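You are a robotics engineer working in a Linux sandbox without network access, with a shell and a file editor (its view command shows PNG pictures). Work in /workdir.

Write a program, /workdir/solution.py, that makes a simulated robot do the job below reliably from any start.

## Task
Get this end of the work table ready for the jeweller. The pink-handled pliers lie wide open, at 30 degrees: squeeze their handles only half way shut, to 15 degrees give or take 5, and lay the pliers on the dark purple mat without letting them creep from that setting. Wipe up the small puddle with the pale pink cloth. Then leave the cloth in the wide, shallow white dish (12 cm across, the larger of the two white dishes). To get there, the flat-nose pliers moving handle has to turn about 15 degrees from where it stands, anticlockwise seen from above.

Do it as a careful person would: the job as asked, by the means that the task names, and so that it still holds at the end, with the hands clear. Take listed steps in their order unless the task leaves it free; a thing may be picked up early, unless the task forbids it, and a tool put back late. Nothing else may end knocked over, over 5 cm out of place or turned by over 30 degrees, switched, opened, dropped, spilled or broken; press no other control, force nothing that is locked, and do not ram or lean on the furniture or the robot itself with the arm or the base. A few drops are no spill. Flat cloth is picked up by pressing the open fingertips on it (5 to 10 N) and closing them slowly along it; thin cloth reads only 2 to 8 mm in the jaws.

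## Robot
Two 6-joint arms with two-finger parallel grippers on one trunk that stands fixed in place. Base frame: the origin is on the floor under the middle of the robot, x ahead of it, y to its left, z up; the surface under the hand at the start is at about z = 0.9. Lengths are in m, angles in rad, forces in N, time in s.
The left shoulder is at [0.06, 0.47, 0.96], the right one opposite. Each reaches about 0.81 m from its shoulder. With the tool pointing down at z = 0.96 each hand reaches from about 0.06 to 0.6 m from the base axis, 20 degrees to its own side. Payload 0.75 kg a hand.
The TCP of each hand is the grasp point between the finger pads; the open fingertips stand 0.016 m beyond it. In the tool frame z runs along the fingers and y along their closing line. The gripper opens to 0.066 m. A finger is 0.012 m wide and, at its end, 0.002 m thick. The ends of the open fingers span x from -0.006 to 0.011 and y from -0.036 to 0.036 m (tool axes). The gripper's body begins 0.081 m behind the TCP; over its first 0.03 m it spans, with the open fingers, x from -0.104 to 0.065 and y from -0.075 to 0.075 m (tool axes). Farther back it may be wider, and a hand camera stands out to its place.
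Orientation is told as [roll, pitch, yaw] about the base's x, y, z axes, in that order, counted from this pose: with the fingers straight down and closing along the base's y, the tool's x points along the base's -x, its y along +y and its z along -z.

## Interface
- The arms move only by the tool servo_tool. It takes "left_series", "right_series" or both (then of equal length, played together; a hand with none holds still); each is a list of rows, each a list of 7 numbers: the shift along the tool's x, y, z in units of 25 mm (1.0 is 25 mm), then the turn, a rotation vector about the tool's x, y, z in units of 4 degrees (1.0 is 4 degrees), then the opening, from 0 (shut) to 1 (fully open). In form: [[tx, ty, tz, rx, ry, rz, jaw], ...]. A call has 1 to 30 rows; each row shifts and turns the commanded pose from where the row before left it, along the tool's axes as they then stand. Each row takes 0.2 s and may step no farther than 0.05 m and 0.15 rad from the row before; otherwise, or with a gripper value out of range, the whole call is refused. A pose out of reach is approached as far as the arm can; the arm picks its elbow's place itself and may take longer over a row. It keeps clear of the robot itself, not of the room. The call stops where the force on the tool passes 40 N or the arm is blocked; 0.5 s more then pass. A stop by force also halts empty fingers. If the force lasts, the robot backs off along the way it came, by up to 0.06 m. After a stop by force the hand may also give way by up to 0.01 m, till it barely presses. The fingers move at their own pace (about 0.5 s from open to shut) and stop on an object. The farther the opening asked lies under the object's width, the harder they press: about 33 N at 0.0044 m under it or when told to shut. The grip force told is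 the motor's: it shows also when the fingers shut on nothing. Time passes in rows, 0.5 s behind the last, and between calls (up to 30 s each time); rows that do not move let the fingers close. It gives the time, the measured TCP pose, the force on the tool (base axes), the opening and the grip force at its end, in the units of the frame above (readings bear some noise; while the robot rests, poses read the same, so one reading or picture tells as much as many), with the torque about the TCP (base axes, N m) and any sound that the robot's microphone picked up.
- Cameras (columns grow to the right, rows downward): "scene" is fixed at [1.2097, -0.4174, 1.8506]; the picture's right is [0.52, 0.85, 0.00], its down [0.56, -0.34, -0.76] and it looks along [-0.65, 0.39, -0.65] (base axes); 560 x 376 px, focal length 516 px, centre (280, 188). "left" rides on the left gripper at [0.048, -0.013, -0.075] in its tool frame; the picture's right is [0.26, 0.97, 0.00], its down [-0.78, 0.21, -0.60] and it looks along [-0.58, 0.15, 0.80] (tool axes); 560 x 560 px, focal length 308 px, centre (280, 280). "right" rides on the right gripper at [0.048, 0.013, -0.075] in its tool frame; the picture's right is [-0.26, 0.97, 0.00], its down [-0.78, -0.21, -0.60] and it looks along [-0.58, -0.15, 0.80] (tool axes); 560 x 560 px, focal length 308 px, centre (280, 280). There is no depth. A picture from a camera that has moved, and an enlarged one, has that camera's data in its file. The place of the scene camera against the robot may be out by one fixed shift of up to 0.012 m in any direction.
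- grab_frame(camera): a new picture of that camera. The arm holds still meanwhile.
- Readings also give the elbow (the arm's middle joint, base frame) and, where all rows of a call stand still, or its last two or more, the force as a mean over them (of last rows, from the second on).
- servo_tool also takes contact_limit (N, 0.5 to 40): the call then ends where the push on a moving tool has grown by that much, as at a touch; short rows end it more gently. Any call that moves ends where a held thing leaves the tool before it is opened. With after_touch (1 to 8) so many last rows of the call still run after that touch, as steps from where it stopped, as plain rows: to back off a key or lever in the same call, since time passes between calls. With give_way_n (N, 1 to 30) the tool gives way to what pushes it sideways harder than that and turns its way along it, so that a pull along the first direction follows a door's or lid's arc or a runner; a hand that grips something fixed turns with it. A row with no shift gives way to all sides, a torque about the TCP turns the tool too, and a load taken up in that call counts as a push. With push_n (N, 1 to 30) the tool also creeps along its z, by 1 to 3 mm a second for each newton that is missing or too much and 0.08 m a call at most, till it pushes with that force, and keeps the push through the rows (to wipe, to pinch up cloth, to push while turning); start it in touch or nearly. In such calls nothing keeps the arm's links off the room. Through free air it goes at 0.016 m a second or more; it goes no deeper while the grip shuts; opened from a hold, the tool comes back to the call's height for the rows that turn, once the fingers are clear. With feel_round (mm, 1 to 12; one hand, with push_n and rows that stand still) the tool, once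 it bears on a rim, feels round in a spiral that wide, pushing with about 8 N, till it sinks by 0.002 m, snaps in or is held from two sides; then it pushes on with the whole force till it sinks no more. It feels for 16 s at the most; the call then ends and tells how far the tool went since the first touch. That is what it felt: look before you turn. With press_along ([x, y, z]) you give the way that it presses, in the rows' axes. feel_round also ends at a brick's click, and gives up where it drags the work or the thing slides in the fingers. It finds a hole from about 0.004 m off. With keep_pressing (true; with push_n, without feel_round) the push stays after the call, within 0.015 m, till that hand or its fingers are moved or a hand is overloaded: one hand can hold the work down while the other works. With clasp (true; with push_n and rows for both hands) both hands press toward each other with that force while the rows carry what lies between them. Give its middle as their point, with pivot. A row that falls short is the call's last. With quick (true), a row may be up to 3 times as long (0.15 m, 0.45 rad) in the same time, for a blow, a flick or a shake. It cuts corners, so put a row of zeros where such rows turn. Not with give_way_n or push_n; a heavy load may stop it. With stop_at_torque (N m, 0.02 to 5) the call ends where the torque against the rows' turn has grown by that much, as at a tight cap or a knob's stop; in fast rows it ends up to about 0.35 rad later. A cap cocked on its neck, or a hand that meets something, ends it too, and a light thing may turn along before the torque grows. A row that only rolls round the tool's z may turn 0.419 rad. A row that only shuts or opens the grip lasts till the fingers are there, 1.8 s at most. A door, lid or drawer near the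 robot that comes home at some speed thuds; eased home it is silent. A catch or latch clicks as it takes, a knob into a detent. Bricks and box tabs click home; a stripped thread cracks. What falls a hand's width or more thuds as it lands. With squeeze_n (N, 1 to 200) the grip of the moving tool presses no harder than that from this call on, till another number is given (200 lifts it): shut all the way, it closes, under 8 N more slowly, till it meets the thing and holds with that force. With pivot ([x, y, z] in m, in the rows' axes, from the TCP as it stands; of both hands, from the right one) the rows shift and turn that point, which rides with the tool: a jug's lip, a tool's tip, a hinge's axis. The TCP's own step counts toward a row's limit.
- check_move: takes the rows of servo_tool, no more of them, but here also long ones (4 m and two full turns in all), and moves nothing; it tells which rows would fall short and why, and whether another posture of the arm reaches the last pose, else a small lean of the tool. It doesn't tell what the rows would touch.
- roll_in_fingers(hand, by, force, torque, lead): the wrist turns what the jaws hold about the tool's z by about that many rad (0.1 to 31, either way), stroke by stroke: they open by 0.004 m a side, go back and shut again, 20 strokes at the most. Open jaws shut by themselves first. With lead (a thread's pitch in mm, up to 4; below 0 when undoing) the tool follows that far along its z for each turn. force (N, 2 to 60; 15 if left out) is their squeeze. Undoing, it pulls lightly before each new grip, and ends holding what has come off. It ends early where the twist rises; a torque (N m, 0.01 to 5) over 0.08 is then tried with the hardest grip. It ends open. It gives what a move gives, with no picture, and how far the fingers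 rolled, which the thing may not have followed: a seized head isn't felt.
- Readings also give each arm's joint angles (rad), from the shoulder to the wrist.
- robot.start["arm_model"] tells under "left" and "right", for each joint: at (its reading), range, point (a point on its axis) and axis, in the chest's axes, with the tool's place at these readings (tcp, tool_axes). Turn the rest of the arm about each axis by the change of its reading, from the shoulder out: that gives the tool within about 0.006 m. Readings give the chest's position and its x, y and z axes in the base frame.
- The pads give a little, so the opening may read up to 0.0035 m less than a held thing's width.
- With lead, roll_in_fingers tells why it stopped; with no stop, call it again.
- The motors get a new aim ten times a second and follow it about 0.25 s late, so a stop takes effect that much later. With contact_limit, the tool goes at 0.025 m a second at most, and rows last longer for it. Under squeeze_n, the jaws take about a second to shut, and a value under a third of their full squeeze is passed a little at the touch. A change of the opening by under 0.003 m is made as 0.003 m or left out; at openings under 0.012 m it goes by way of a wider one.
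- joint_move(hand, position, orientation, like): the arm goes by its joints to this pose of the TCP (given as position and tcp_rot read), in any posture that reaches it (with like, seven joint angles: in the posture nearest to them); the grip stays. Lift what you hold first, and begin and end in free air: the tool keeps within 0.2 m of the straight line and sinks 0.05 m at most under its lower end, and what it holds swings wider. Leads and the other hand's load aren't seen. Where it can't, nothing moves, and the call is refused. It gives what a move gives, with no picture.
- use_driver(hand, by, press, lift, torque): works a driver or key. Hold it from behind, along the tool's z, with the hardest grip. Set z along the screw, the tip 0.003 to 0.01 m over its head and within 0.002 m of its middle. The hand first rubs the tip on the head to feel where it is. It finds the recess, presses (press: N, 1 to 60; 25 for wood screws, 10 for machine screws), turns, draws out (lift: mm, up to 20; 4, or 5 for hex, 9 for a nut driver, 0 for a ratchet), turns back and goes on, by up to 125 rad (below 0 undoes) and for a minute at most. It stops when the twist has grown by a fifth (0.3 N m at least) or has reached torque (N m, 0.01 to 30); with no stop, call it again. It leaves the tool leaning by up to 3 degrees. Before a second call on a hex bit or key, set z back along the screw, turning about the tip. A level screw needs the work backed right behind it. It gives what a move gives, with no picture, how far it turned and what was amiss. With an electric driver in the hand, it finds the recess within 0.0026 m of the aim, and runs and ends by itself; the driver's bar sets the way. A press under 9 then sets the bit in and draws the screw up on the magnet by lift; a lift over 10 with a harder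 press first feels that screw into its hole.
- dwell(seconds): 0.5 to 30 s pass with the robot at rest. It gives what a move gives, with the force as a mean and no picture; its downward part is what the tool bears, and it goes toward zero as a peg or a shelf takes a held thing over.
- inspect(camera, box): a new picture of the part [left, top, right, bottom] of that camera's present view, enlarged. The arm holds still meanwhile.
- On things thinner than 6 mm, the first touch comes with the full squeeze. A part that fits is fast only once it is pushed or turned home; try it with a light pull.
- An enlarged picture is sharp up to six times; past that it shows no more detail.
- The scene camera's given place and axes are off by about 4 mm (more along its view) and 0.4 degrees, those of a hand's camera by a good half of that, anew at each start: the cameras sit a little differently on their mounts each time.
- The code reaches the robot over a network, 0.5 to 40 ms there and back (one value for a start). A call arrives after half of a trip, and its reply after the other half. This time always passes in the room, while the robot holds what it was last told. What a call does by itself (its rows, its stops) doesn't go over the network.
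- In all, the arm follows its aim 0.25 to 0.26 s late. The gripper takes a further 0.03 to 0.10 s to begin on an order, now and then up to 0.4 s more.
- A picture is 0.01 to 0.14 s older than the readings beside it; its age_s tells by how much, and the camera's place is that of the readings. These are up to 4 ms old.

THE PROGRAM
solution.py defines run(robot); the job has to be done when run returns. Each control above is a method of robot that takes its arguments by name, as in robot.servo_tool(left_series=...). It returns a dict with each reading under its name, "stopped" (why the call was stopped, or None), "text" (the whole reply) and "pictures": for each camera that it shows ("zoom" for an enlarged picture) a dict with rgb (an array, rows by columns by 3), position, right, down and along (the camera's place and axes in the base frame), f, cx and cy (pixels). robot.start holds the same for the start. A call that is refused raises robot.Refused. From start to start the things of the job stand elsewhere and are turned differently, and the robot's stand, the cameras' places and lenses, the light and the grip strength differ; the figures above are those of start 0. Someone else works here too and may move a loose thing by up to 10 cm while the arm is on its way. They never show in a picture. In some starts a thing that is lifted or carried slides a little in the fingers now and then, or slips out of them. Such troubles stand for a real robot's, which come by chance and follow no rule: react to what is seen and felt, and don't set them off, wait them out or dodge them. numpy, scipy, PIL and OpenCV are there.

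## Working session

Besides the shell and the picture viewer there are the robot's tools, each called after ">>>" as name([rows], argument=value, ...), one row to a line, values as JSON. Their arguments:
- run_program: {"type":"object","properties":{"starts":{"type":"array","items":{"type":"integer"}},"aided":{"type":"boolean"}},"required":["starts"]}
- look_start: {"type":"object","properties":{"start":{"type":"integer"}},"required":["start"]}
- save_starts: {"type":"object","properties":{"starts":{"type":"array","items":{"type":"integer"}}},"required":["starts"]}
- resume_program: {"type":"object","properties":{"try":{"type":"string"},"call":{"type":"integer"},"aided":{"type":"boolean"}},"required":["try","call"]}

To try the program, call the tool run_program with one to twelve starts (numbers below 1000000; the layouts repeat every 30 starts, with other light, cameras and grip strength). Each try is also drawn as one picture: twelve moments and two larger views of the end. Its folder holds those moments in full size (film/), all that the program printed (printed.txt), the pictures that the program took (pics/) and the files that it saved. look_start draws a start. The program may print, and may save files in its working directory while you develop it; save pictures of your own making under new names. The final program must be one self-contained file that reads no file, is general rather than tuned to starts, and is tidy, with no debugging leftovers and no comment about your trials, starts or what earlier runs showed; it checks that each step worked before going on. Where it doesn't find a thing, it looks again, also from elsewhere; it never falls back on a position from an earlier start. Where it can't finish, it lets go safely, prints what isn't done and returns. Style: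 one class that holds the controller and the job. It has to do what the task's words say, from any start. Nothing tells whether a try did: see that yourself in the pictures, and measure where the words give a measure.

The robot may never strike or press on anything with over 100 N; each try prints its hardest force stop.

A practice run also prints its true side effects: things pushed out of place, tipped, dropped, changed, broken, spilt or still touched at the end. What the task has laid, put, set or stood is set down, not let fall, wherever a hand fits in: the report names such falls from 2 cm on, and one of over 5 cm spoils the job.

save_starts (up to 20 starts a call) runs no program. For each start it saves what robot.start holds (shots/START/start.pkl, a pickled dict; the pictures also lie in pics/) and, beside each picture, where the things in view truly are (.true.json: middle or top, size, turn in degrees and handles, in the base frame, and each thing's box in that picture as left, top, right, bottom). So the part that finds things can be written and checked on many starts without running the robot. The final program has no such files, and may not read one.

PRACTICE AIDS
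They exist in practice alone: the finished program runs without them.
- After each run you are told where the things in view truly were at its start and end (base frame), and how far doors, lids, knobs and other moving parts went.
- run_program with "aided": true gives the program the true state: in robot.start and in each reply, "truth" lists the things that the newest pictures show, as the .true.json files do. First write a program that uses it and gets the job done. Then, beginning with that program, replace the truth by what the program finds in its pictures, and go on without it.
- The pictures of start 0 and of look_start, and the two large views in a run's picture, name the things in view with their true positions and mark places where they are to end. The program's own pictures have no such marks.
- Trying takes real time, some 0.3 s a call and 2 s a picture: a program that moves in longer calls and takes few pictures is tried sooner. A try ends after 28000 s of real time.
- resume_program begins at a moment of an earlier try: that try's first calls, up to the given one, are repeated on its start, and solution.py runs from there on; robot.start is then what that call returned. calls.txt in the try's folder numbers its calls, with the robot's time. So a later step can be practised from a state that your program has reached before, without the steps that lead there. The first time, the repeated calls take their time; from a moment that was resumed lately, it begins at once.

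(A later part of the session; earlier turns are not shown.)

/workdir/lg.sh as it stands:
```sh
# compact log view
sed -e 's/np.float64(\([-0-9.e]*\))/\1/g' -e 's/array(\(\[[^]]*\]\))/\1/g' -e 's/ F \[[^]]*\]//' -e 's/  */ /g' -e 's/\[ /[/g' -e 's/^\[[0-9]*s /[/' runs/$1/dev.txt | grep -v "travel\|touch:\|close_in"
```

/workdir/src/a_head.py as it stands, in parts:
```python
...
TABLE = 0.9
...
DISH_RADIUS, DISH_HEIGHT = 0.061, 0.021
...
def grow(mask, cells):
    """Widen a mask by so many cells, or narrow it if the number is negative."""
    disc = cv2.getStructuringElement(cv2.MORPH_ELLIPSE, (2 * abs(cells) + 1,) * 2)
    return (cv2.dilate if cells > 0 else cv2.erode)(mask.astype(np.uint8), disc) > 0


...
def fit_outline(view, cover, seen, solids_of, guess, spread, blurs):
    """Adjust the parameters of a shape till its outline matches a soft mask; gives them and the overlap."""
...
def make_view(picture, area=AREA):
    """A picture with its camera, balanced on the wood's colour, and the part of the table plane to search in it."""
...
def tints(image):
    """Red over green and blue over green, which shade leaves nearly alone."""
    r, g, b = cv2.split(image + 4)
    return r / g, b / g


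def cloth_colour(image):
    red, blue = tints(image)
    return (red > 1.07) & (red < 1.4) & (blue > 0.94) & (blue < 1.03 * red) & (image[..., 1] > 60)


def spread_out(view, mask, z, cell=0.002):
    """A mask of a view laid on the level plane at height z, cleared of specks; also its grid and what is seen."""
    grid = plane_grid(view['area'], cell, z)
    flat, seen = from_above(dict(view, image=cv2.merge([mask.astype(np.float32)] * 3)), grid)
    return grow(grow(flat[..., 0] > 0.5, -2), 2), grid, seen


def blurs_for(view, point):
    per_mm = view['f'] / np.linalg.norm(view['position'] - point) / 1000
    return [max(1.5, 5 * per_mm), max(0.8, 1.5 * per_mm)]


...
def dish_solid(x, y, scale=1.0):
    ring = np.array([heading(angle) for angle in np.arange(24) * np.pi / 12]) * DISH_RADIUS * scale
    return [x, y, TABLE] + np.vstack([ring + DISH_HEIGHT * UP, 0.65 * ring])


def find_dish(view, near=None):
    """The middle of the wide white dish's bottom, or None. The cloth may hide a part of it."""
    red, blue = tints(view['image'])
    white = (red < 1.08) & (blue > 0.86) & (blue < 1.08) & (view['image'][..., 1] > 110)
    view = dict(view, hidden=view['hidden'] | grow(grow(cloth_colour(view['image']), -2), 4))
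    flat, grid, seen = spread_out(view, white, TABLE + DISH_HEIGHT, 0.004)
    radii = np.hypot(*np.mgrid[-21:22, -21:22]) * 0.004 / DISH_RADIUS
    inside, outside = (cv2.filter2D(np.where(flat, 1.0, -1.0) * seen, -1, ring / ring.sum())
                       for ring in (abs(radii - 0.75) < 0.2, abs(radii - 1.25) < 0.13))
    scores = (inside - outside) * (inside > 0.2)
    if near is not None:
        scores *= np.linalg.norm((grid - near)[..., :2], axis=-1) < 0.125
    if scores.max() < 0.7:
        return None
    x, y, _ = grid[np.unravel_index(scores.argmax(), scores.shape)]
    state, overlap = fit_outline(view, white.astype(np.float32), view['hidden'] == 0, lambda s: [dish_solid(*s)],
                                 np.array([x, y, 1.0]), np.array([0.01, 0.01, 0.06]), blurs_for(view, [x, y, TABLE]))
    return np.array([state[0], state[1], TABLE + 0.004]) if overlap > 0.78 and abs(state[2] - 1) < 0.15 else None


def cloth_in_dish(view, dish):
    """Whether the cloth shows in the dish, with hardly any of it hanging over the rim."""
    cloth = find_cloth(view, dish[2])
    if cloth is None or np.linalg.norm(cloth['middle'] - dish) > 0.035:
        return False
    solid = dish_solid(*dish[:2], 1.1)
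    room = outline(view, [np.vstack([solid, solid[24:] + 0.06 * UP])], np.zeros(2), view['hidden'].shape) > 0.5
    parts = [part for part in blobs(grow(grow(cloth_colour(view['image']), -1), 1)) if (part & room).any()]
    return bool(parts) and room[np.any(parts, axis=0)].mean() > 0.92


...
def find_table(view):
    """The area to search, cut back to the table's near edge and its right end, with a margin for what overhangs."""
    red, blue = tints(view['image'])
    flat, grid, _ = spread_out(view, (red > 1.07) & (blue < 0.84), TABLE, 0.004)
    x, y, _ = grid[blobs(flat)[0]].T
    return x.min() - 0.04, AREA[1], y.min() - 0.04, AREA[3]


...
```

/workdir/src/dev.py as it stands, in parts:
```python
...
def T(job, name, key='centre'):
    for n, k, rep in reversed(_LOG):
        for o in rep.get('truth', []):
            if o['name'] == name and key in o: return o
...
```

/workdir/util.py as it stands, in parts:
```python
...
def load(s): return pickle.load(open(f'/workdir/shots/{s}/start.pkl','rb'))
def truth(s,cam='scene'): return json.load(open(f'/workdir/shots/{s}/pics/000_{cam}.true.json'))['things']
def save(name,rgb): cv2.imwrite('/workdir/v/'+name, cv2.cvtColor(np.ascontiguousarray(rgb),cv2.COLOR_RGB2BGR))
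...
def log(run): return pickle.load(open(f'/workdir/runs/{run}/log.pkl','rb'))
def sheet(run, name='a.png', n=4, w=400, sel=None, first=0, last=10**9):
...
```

View /workdir/v/a.png

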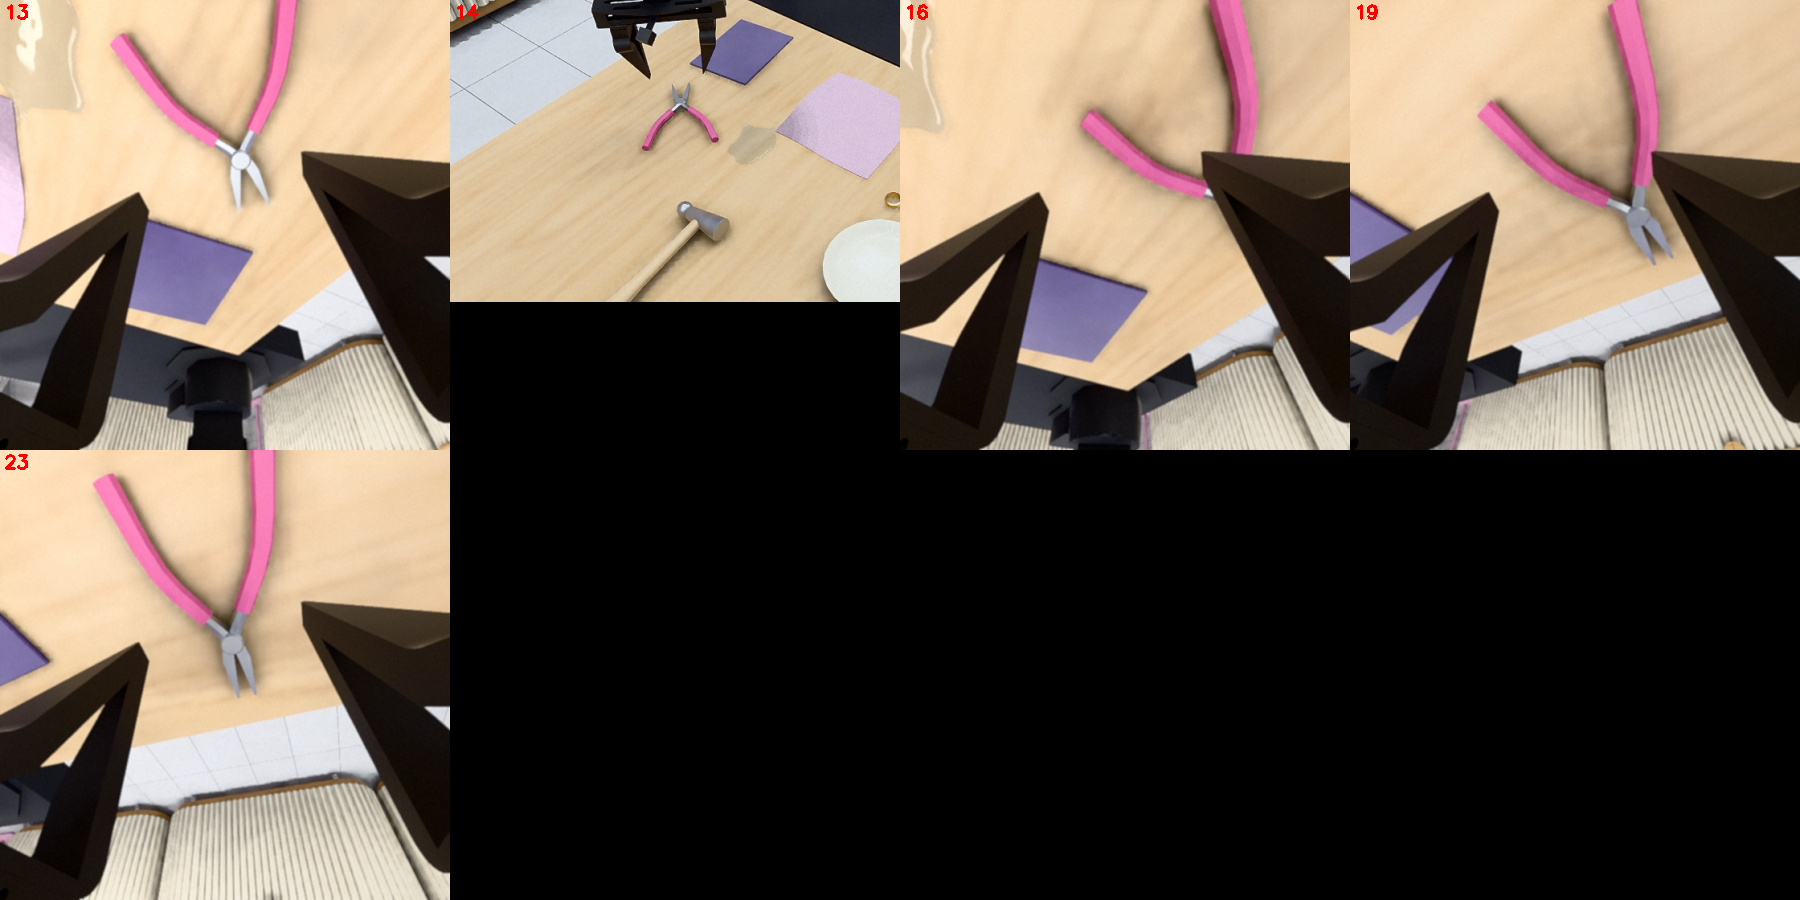

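```bash
cd /workdir && sh lg.sh 018_start15 | sed -e 's/TRUE piv.*open/open/' | grep -v "pliers (" | cut -c1-170; tail -3 runs/018_start4/dev.txt | cut -c1-200
```

```text
[#9] press [465. 411.1 900. ]
[#9] CKPT survey call 8
[#11] TEND False 17.2 False
[#15] look right 0.73 True error [-2.4 -2.6 4.7] [-9. 0.4 1. ]
[#23] landed True p [497. -78.3 915.8] swing [17.5 -4.7] yaw -104.5 w 65.1 g 0.1 open 30.0 yaw -90.0 tilt 0
[#24] along 25.4 span 52.6 left 10.4
[#25] squeezed p [497.7 -78.4 916.3] swing [17.6 -4.8] yaw -104.5 w 63.0 g 2.3 open 30.0 yaw -90.0 tilt 0
[#26] along 25.4 span 52.6 left 10.4
[#27] squeezed p [497.9 -78.6 916. ] swing [17.6 -4.9] yaw -104.5 w 60.5 g 2.4 open 30.0 yaw -90.0 tilt 0
[#28] along 25.2 span 52.3 left 10.4
[#29] squeezed p [498. -78.5 916.1] swing [17.6 -4.8] yaw -104.5 w 58.4 g 3.0 open 30.0 yaw -90.0 tilt 0
[#30] along 25.5 span 52.6 left 10.4
[#31] squeezed p [498.1 -78.5 916. ] swing [17.6 -4.9] yaw -104.5 w 56.0 g 2.5 open 29.6 yaw -90.0 tilt 0
[#32] along 25.4 span 52.3 left 10.1
[#33] squeezed p [498.1 -78.5 916. ] swing [17.7 -4.8] yaw -104.5 w 54.2 g 4.0 open 28.7 yaw -91.0 tilt 0
[#34] along 25.3 span 51.4 left 9.4
[#35] squeezed p [498.2 -78.5 916.1] swing [17.7 -5. ] yaw -104.6 w 52.2 g 3.3 open 28.2 yaw -91.0 tilt 0
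[#36] along 25.3 span 51.1 left 9.1
[#37] squeezed p [498.2 -78.5 916. ] swing [17.8 -4.9] yaw -104.6 w 50.4 g 3.4 open 25.7 yaw -93.0 tilt 0
[#38] along 25.3 span 49.2 left 7.2
[#39] squeezed p [498.2 -78.4 916.1] swing [17.9 -4.9] yaw -104.6 w 48.3 g 4.0 open 23.8 yaw -94.0 tilt 0
[#40] along 25.5 span 48.0 left 5.8
[#41] squeezed p [498.2 -78.4 915.9] swing [17.9 -4.9] yaw -104.6 w 46.5 g 3.3 open 19.4 yaw -97.0 tilt 0
[#42] along 25.8 span 45.3 left 2.6
[#44] squeezed p [498.3 -78.6 915.8] swing [17.9 -5. ] yaw -104.8 w 44.4 g 1.5 open 18.3 yaw -97.0 tilt 0
[#45] along 25.6 span 44.3 left 1.9
[#47] squeezed p [498.2 -78.5 915.7] swing [17.9 -5.1] yaw -104.8 w 42.7 g 0.8 open 16.0 yaw -99.0 tilt 0
[#54] look right 0.68 True error [-2. -2.7 4.7] [-8.3 0.2 0.2]
[#54] TEND True 0.2 False
[#58] look right 0.75 True error [-2.8 -2.7 4.4] [-8.5 1.2 -0.6]
[#71] landed True p [488.7 -50.8 914.8] swing [24.6 1.4] yaw -85.7 w 33.3 g 0.9 open 15.7 yaw -99.0 tilt 0
[#72] landed off [0.4 3.1 -1.1]
[#73] eased p [486.3 -49.7 915.2] swing [24.7 1.5] yaw -85.7 w 14.3 g 4.7 open 16.2 yaw -99.0 tilt 0
[#74] gripped p [486.3 -49.5 915.2] swing [24.7 1.5] yaw -85.7 w 13.3 g 33.2 open 16.1 yaw -99.0 tilt 0
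[#75] hand off [44.3 -5. 17.7]
[#77] lifted p [484.5 -51.1 946.9] swing [23.2 2.5] yaw -86.1 w 13.3 g 32.5 open 16.1 yaw -99.0 tilt 2
[#78] glide p [473.5 -58.2 948.2] swing [19.1 4. ] yaw -77.2 w 13.3 g 32.2 open 16.1 yaw -91.0 tilt 5
[#79] glide p [462.3 -66.4 937.4] swing [15.4 5.7] yaw -68.1 w 13.3 g 32.0 open 16.1 yaw -82.0 tilt 8
[#80] glide p [451.5 -71.1 948.7] swing [14.7 5.3] yaw -57.8 w 13.3 g 32.3 open 16.0 yaw -72.0 tilt 8
[#81] glide p [440.6 -78.6 948.9] swing [12. 6.3] yaw -48.3 w 13.3 g 32.3 open 16.0 yaw -63.0 tilt 10
[#82] glide p [429.2 -85.7 948.7] swing [9.1 7.2] yaw -39.1 w 13.3 g 32.8 open 15.9 yaw -54.0 tilt 12
[#83] glide p [418.1 -91.8 949. ] swing [5.9 8.2] yaw -29.5 w 13.3 g 32.9 open 15.8 yaw -44.0 tilt 13
[#84] glide p [407.3 -99.2 949.5] swing [3. 9.3] yaw -20.0 w 13.3 g 32.5 open 15.7 yaw -34.0 tilt 13
[#85] glide p [395.6 -106.3 949.7] swing [0.1 10.1] yaw -10.8 w 13.3 g 33.0 open 15.5 yaw -24.0 tilt 9
[#86] glide p [384.5 -113. 950.2] swing [-2.8 11.1] yaw -1.3 w 13.3 g 32.3 open 15.5 yaw -14.0 tilt 8
[#87] glide p [372.8 -121.4 950.7] swing [-5.8 12.1] yaw 8.2 w 13.3 g 32.5 open 15.5 yaw -5.0 tilt 7
[#88] glide p [362. -127.6 950.8] swing [-8.6 12.8] yaw 17.6 w 13.3 g 32.4 open 15.4 yaw 5.0 tilt 5
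[#89] glide p [350.9 -134.3 950.7] swing [-11.3 13.8] yaw 27.2 w 13.3 g 32.7 open 15.4 yaw 14.0 tilt 3
[#90] glide p [339.3 -141.9 952.5] swing [-14.4 15. ] yaw 36.7 w 13.3 g 33.3 open 15.4 yaw 24.0 tilt 4
[#91] glide p [329.3 -148.4 953. ] swing [-17.1 15.7] yaw 45.8 w 13.3 g 33.1 open 15.4 yaw 33.0 tilt 7
[#92] glide p [326.4 -150.1 951.7] swing [-17.8 15.9] yaw 48.1 w 13.3 g 32.6 open 15.4 yaw 35.0 tilt 8
[#93] mat by hand [331. -127.8 904. 26.1] TRUE [0.336, -0.122, 0.904] -152.0
[#99] set p [325.9 -150.6 922.2] swing [-16.4 15.4] yaw 47.8 w 13.3 g 32.3 open 15.6 yaw 34.0 tilt 4
[#100] hand off [43.3 -3.9 15.5]
[#101] open p [322.5 -147.8 919.6] swing [-16.5 15.8] yaw 48.2 w 30.4 g 0.1 open 16.3 yaw 35.0 tilt 0
[#106] look right 0.76 True error [-0.8 -2.2 4.6] [-9.4 -1.4 0.1]
[#107] mat by hand [329.2 -128.6 904. 27.5] TRUE [0.337, -0.123, 0.904] -152.0
[#107] TEND True 0.8 True
[#112] puddle [491.6 28.7 900. ] 21.32 dish [624.2 262.2 904. ] room [340. 8. 900.]
[#112] CKPT pliers call 111
[#112] wipe costs {'left': 0.41408850121409685, 'right': 0.644310733219469}
[#113] cloth ([380.7, 104.9, 900. ], 1.0, 0) TRUE [0.388, 0.106, 0.901] None
[#117] look left 0.82 True error [-0.9 1. 1.5] [-8.5 -0.6 3.7]
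[#117] cloth ([381.4, 104.3, 900. ], 0.94, 0) TRUE [0.388, 0.106, 0.901] None
[#119] overlap 0.98 TRUE [0.388, 0.106, 0.901] None
[#119] hover p [381.4 103.6 949.1] swing [-0.6 -0.2] yaw -48.5 w 66.1 g 0.1 open 16.3 yaw 35.0 tilt 0
[#123] pinched p [383.6 101.7 920.3] swing [-1.3 -0.9] yaw -48.6 w 3.5 g 3.6 open 16.3 yaw 35.0 tilt 0
[#124] lifted p [382.9 101.8 1034.9] swing [0.4 0.7] yaw -48.5 w 2.1 g 32.8 open 16.3 yaw 35.0 tilt 0
[#128] wipe start p [423.1 76. 926.7] swing [-16.7 -16.5] yaw -45.7 w 2.1 g 33.0 open 16.3 yaw 35.0 tilt 0
[#130] wipe end p [466.9 49.2 924. ] swing [-17.3 -16.9] yaw -45.7 w 2.1 g 33.2 open 16.3 yaw 35.0 tilt 0
[#134] DROPS 0.0 
[#134] CKPT dry call 133
[#137] dish None TRUE [0.625, 0.264, 0.904]
[#138] dish [623.8 262.5 904. ] TRUE [0.625, 0.264, 0.904]
[#141] lowered p [614.8 261.6 947.7] swing [6. -30.8] yaw 9.7 w 2.1 g 33.1 open 16.3 yaw 35.0 tilt 0
[#145] dish [768.5 229.2 904. ] TRUE [0.625, 0.264, 0.904]
[#145] STOWED False TRUE [0.625, 0.263, 0.919] None
[#146] cloth ([622.8, 258.3, 900. ], 0.91, 43) TRUE [0.625, 0.263, 0.919] None
[#150] look left 0.44 False error [-3. 0.7 1.6] [-13.1 3.7 2.7]
[#150] cloth ([615.2, 261.1, 900. ], 0.92, 46) TRUE [0.625, 0.263, 0.919] None
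[#153] overlap 0.71 TRUE [0.625, 0.263, 0.919] None
[#153] hover p [609.1 258.4 993.1] swing [4.2 -28.4] yaw 9.1 w 66.1 g 0.2 open 16.3 yaw 35.0 tilt 0
[#158] pinched p [620.2 259.5 929. ] swing [4.1 -30.9] yaw 9.6 w 3.8 g 32.9 open 16.3 yaw 35.0 tilt 0
[#159] lifted p [618.4 258.3 1019.8] swing [4.8 -27.6] yaw 9.4 w 3.8 g 33.4 open 16.3 yaw 35.0 tilt 0
[232s #134]    dish [553.1 123.1 904. ] TRUE [0.565, 0.126, 0.904]
[232s #135]    dish [552.  117.2 904. ] TRUE [0.565, 0.126, 0.904]
[236s #136] lowered p [540.7 116.  938.4] swing [  7.1 -34. ] yaw 8.4 F [4.3, -3.5, 6.7] w 6.2 g 26.0 TRUE piv [0.38, -0.265, 0.909] open 13.6 yaw 15.0 tilt 0
```

```bash
cd /workdir && python3 -c "
from util import *
sheet('018_start15','a.png',n=4,w=450,first=130,last=153)
"
```

```text
(no output)
```

View /workdir/v/a.png

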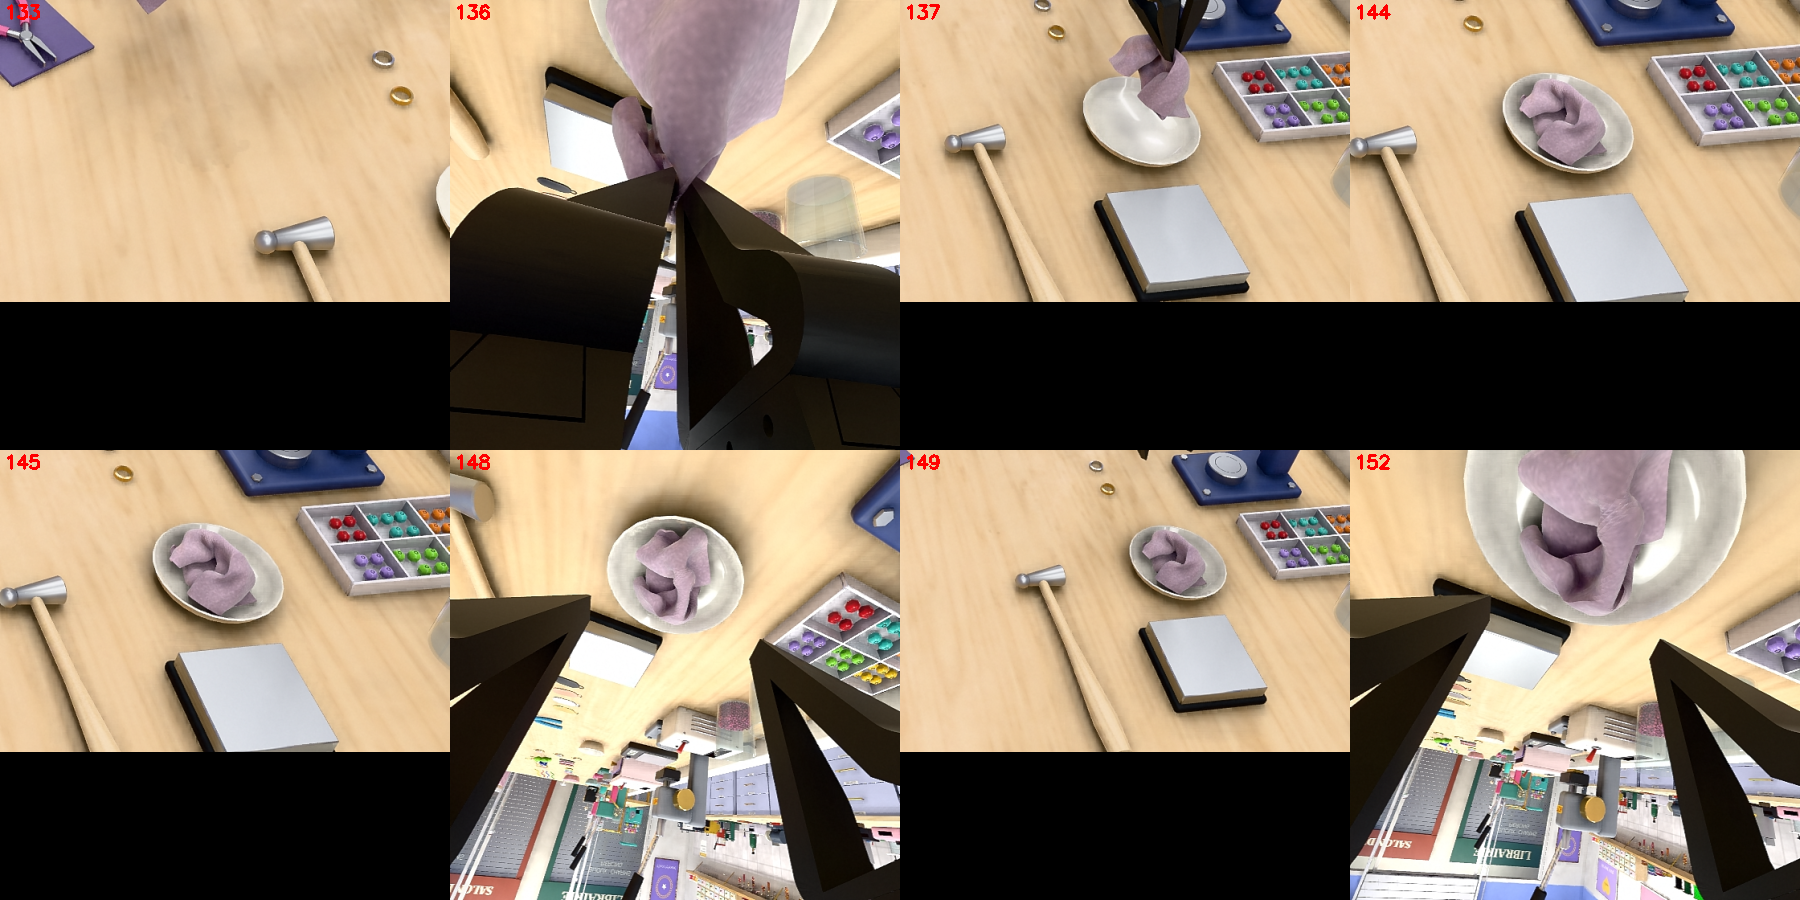

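```bash
cd /workdir && cat > t22.py <<'EOF'
from util import log,load,truth,save,grid as ggrid
exec(open('src/a_head.py').read())
ims=[]
for run,idx in (('018_start15',(137,144,148)),('013_start15',(10,)),('018_start4',(133,134))):
  L=log(run)
  for i in idx:
    v=make_view(list(L[i][2]['pictures'].values())[-1])
    red, blue = tints(v['image'])
    white = (red < 1.08) & (blue > 0.86) & (blue < 1.08) & (v['image'][..., 1] > 110)
    c=cloth_colour(v['image'])
    a=np.clip(v['image'],0,255).astype(np.uint8); m=np.dstack([c*255,white*255,v['hidden']*255]).astype(np.uint8)
    s=300/a.shape[1]; ims.append(np.vstack([cv2.resize(x,None,fx=s,fy=s) for x in (a,m)]))
save('a.png',ggrid(ims,6))
EOF
python3 t22.py
```

```text
(no output)
```

View /workdir/v/a.png

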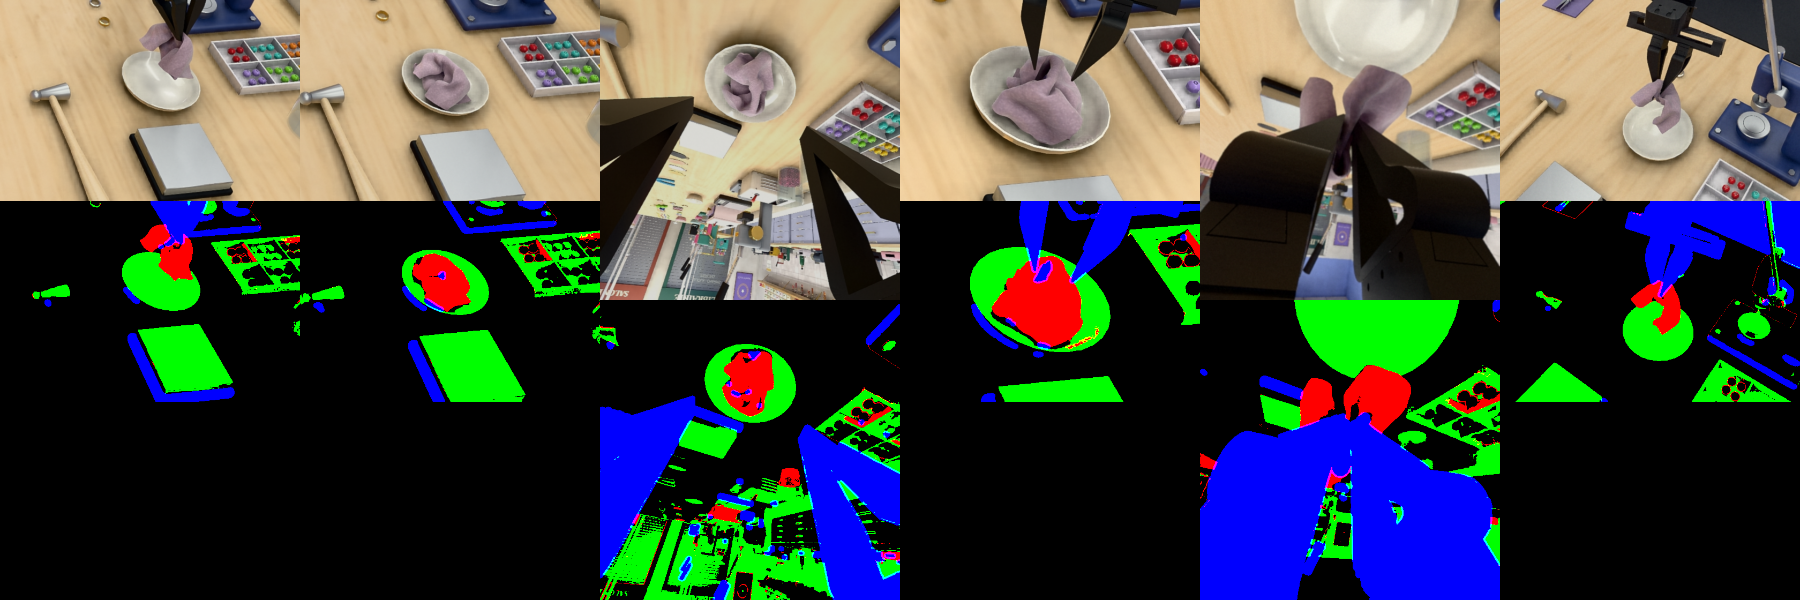

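```bash
cd /workdir && python3 - <<'EOF'
s=open('src/a_head.py').read()
old=s[s.index('def find_dish(view, near=None):'):s.index('def cloth_in_dish(view, dish):')]
new='''def find_dish(view, near=None):
    """The middle of the wide white dish's bottom, or None. The cloth may hide all but its rim."""
    red, blue = tints(view['image'])
    white = (red < 1.09) & (blue > 0.85) & (blue < 1.08) & (view['image'][..., 1] > 70)
    view = dict(view, hidden=view['hidden'] | grow(grow(cloth_colour(view['image']), -2), 6))
    flat, grid, seen = spread_out(view, white, TABLE + DISH_HEIGHT, 0.002)
    radii = np.hypot(*np.mgrid[-42:43, -42:43]) * 0.002 / DISH_RADIUS
    rim, outside = (cv2.filter2D(np.where(flat, 1.0, -1.0) * seen, -1, ring / ring.sum(), borderType=cv2.BORDER_CONSTANT)
                    for ring in (abs(radii - 0.8) < 0.15, abs(radii - 1.22) < 0.12))
    scores = (rim - outside) * (rim > 0.15)
    if near is not None:
        scores *= np.linalg.norm((grid - near)[..., :2], axis=-1) < 0.125
    best, dish = 0.88, None
    for _ in range(3):
        spot = grid[np.unravel_index(scores.argmax(), scores.shape)]
        if scores.max() < 0.6:
            break
        scores *= np.linalg.norm(grid - spot, axis=-1) > 0.06
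        state, overlap = fit_outline(view, white.astype(np.float32), view['hidden'] == 0, lambda s: [dish_solid(*s)],
                                     np.r_[spot[:2], 1.0], np.array([0.01, 0.01, 0.06]), blurs_for(view, spot))
        DBG.append((*state, overlap, np.linalg.norm(state[:2] - spot[:2])))
        if overlap > best and abs(state[2] - 1) < 0.12 and np.linalg.norm(state[:2] - spot[:2]) < 0.015:
            best, dish = overlap, np.array([state[0], state[1], TABLE + 0.004])
    return dish


'''
s=s.replace(old,new)
open('src/a_head.py','w').write(s)
EOF
cat > t23.py <<'EOF'
from util import log,load,truth,save,grid as ggrid
import time
exec(open('src/a_head.py').read())
np.set_printoptions(precision=3,suppress=True,linewidth=200)
DBG=[]; good=[]; bad=[]; miss=[]
def test(v,D,tag):
    DBG.clear(); d=find_dish(v)
    for x in DBG: (good if np.linalg.norm(np.array(x[:2])-D[:2])<0.04 else bad).append((*x,))
    if d is None or np.linalg.norm(d[:2]-D[:2])>0.04: miss.append((tag,d,np.round(DBG,3).tolist()))
t0=time.time()
for s in range(50):
    P=load(s)['pictures']['scene']; area=find_table(make_view(P)); T={o['name']:o for o in truth(s)}
    test(make_view(P,area),np.array(T['drip dish'].get('centre') or T['drip dish']['top']),s)
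print((time.time()-t0)/50)
for run,idx,D in (('018_start15',(136,137,144,145,148,149,152),[.625,.264]),('013_start15',(3,6,8,10,13,15),[.625,.264]),('018_start4',(133,134),[.565,.126])):
  L=log(run)
  for i in idx: test(make_view(list(L[i][2]['pictures'].values())[-1]),np.array(D),(run,i))
print(np.percentile(np.array(good),[0,5,50,95,100],axis=0)); B=np.array(bad); print(B[np.argsort(-B[:,3])[:8]])
for m in miss: print(m)
EOF
python3 t23.py
```

```text
0.3473650550842285
[[0.546 0.082 0.999 0.93  0.   ]
 [0.552 0.111 1.007 0.947 0.001]
 [0.609 0.191 1.023 0.977 0.003]
 [0.645 0.266 1.036 0.988 0.005]
 [0.661 0.303 1.065 0.992 0.009]]
[[0.824 0.142 0.991 0.919 0.01 ]
 [0.779 0.184 1.061 0.918 0.009]
 [0.775 0.223 1.095 0.914 0.008]
 [0.779 0.221 1.038 0.913 0.005]
 [0.766 0.132 1.08  0.912 0.007]
 [0.76  0.231 0.951 0.912 0.003]
 [0.764 0.116 1.025 0.912 0.003]
 [0.771 0.218 1.032 0.911 0.006]]
(('018_start15', 136), array([0.786, 0.228, 0.904]), [[0.786, 0.228, 1.019, 0.884, 0.004]])
```

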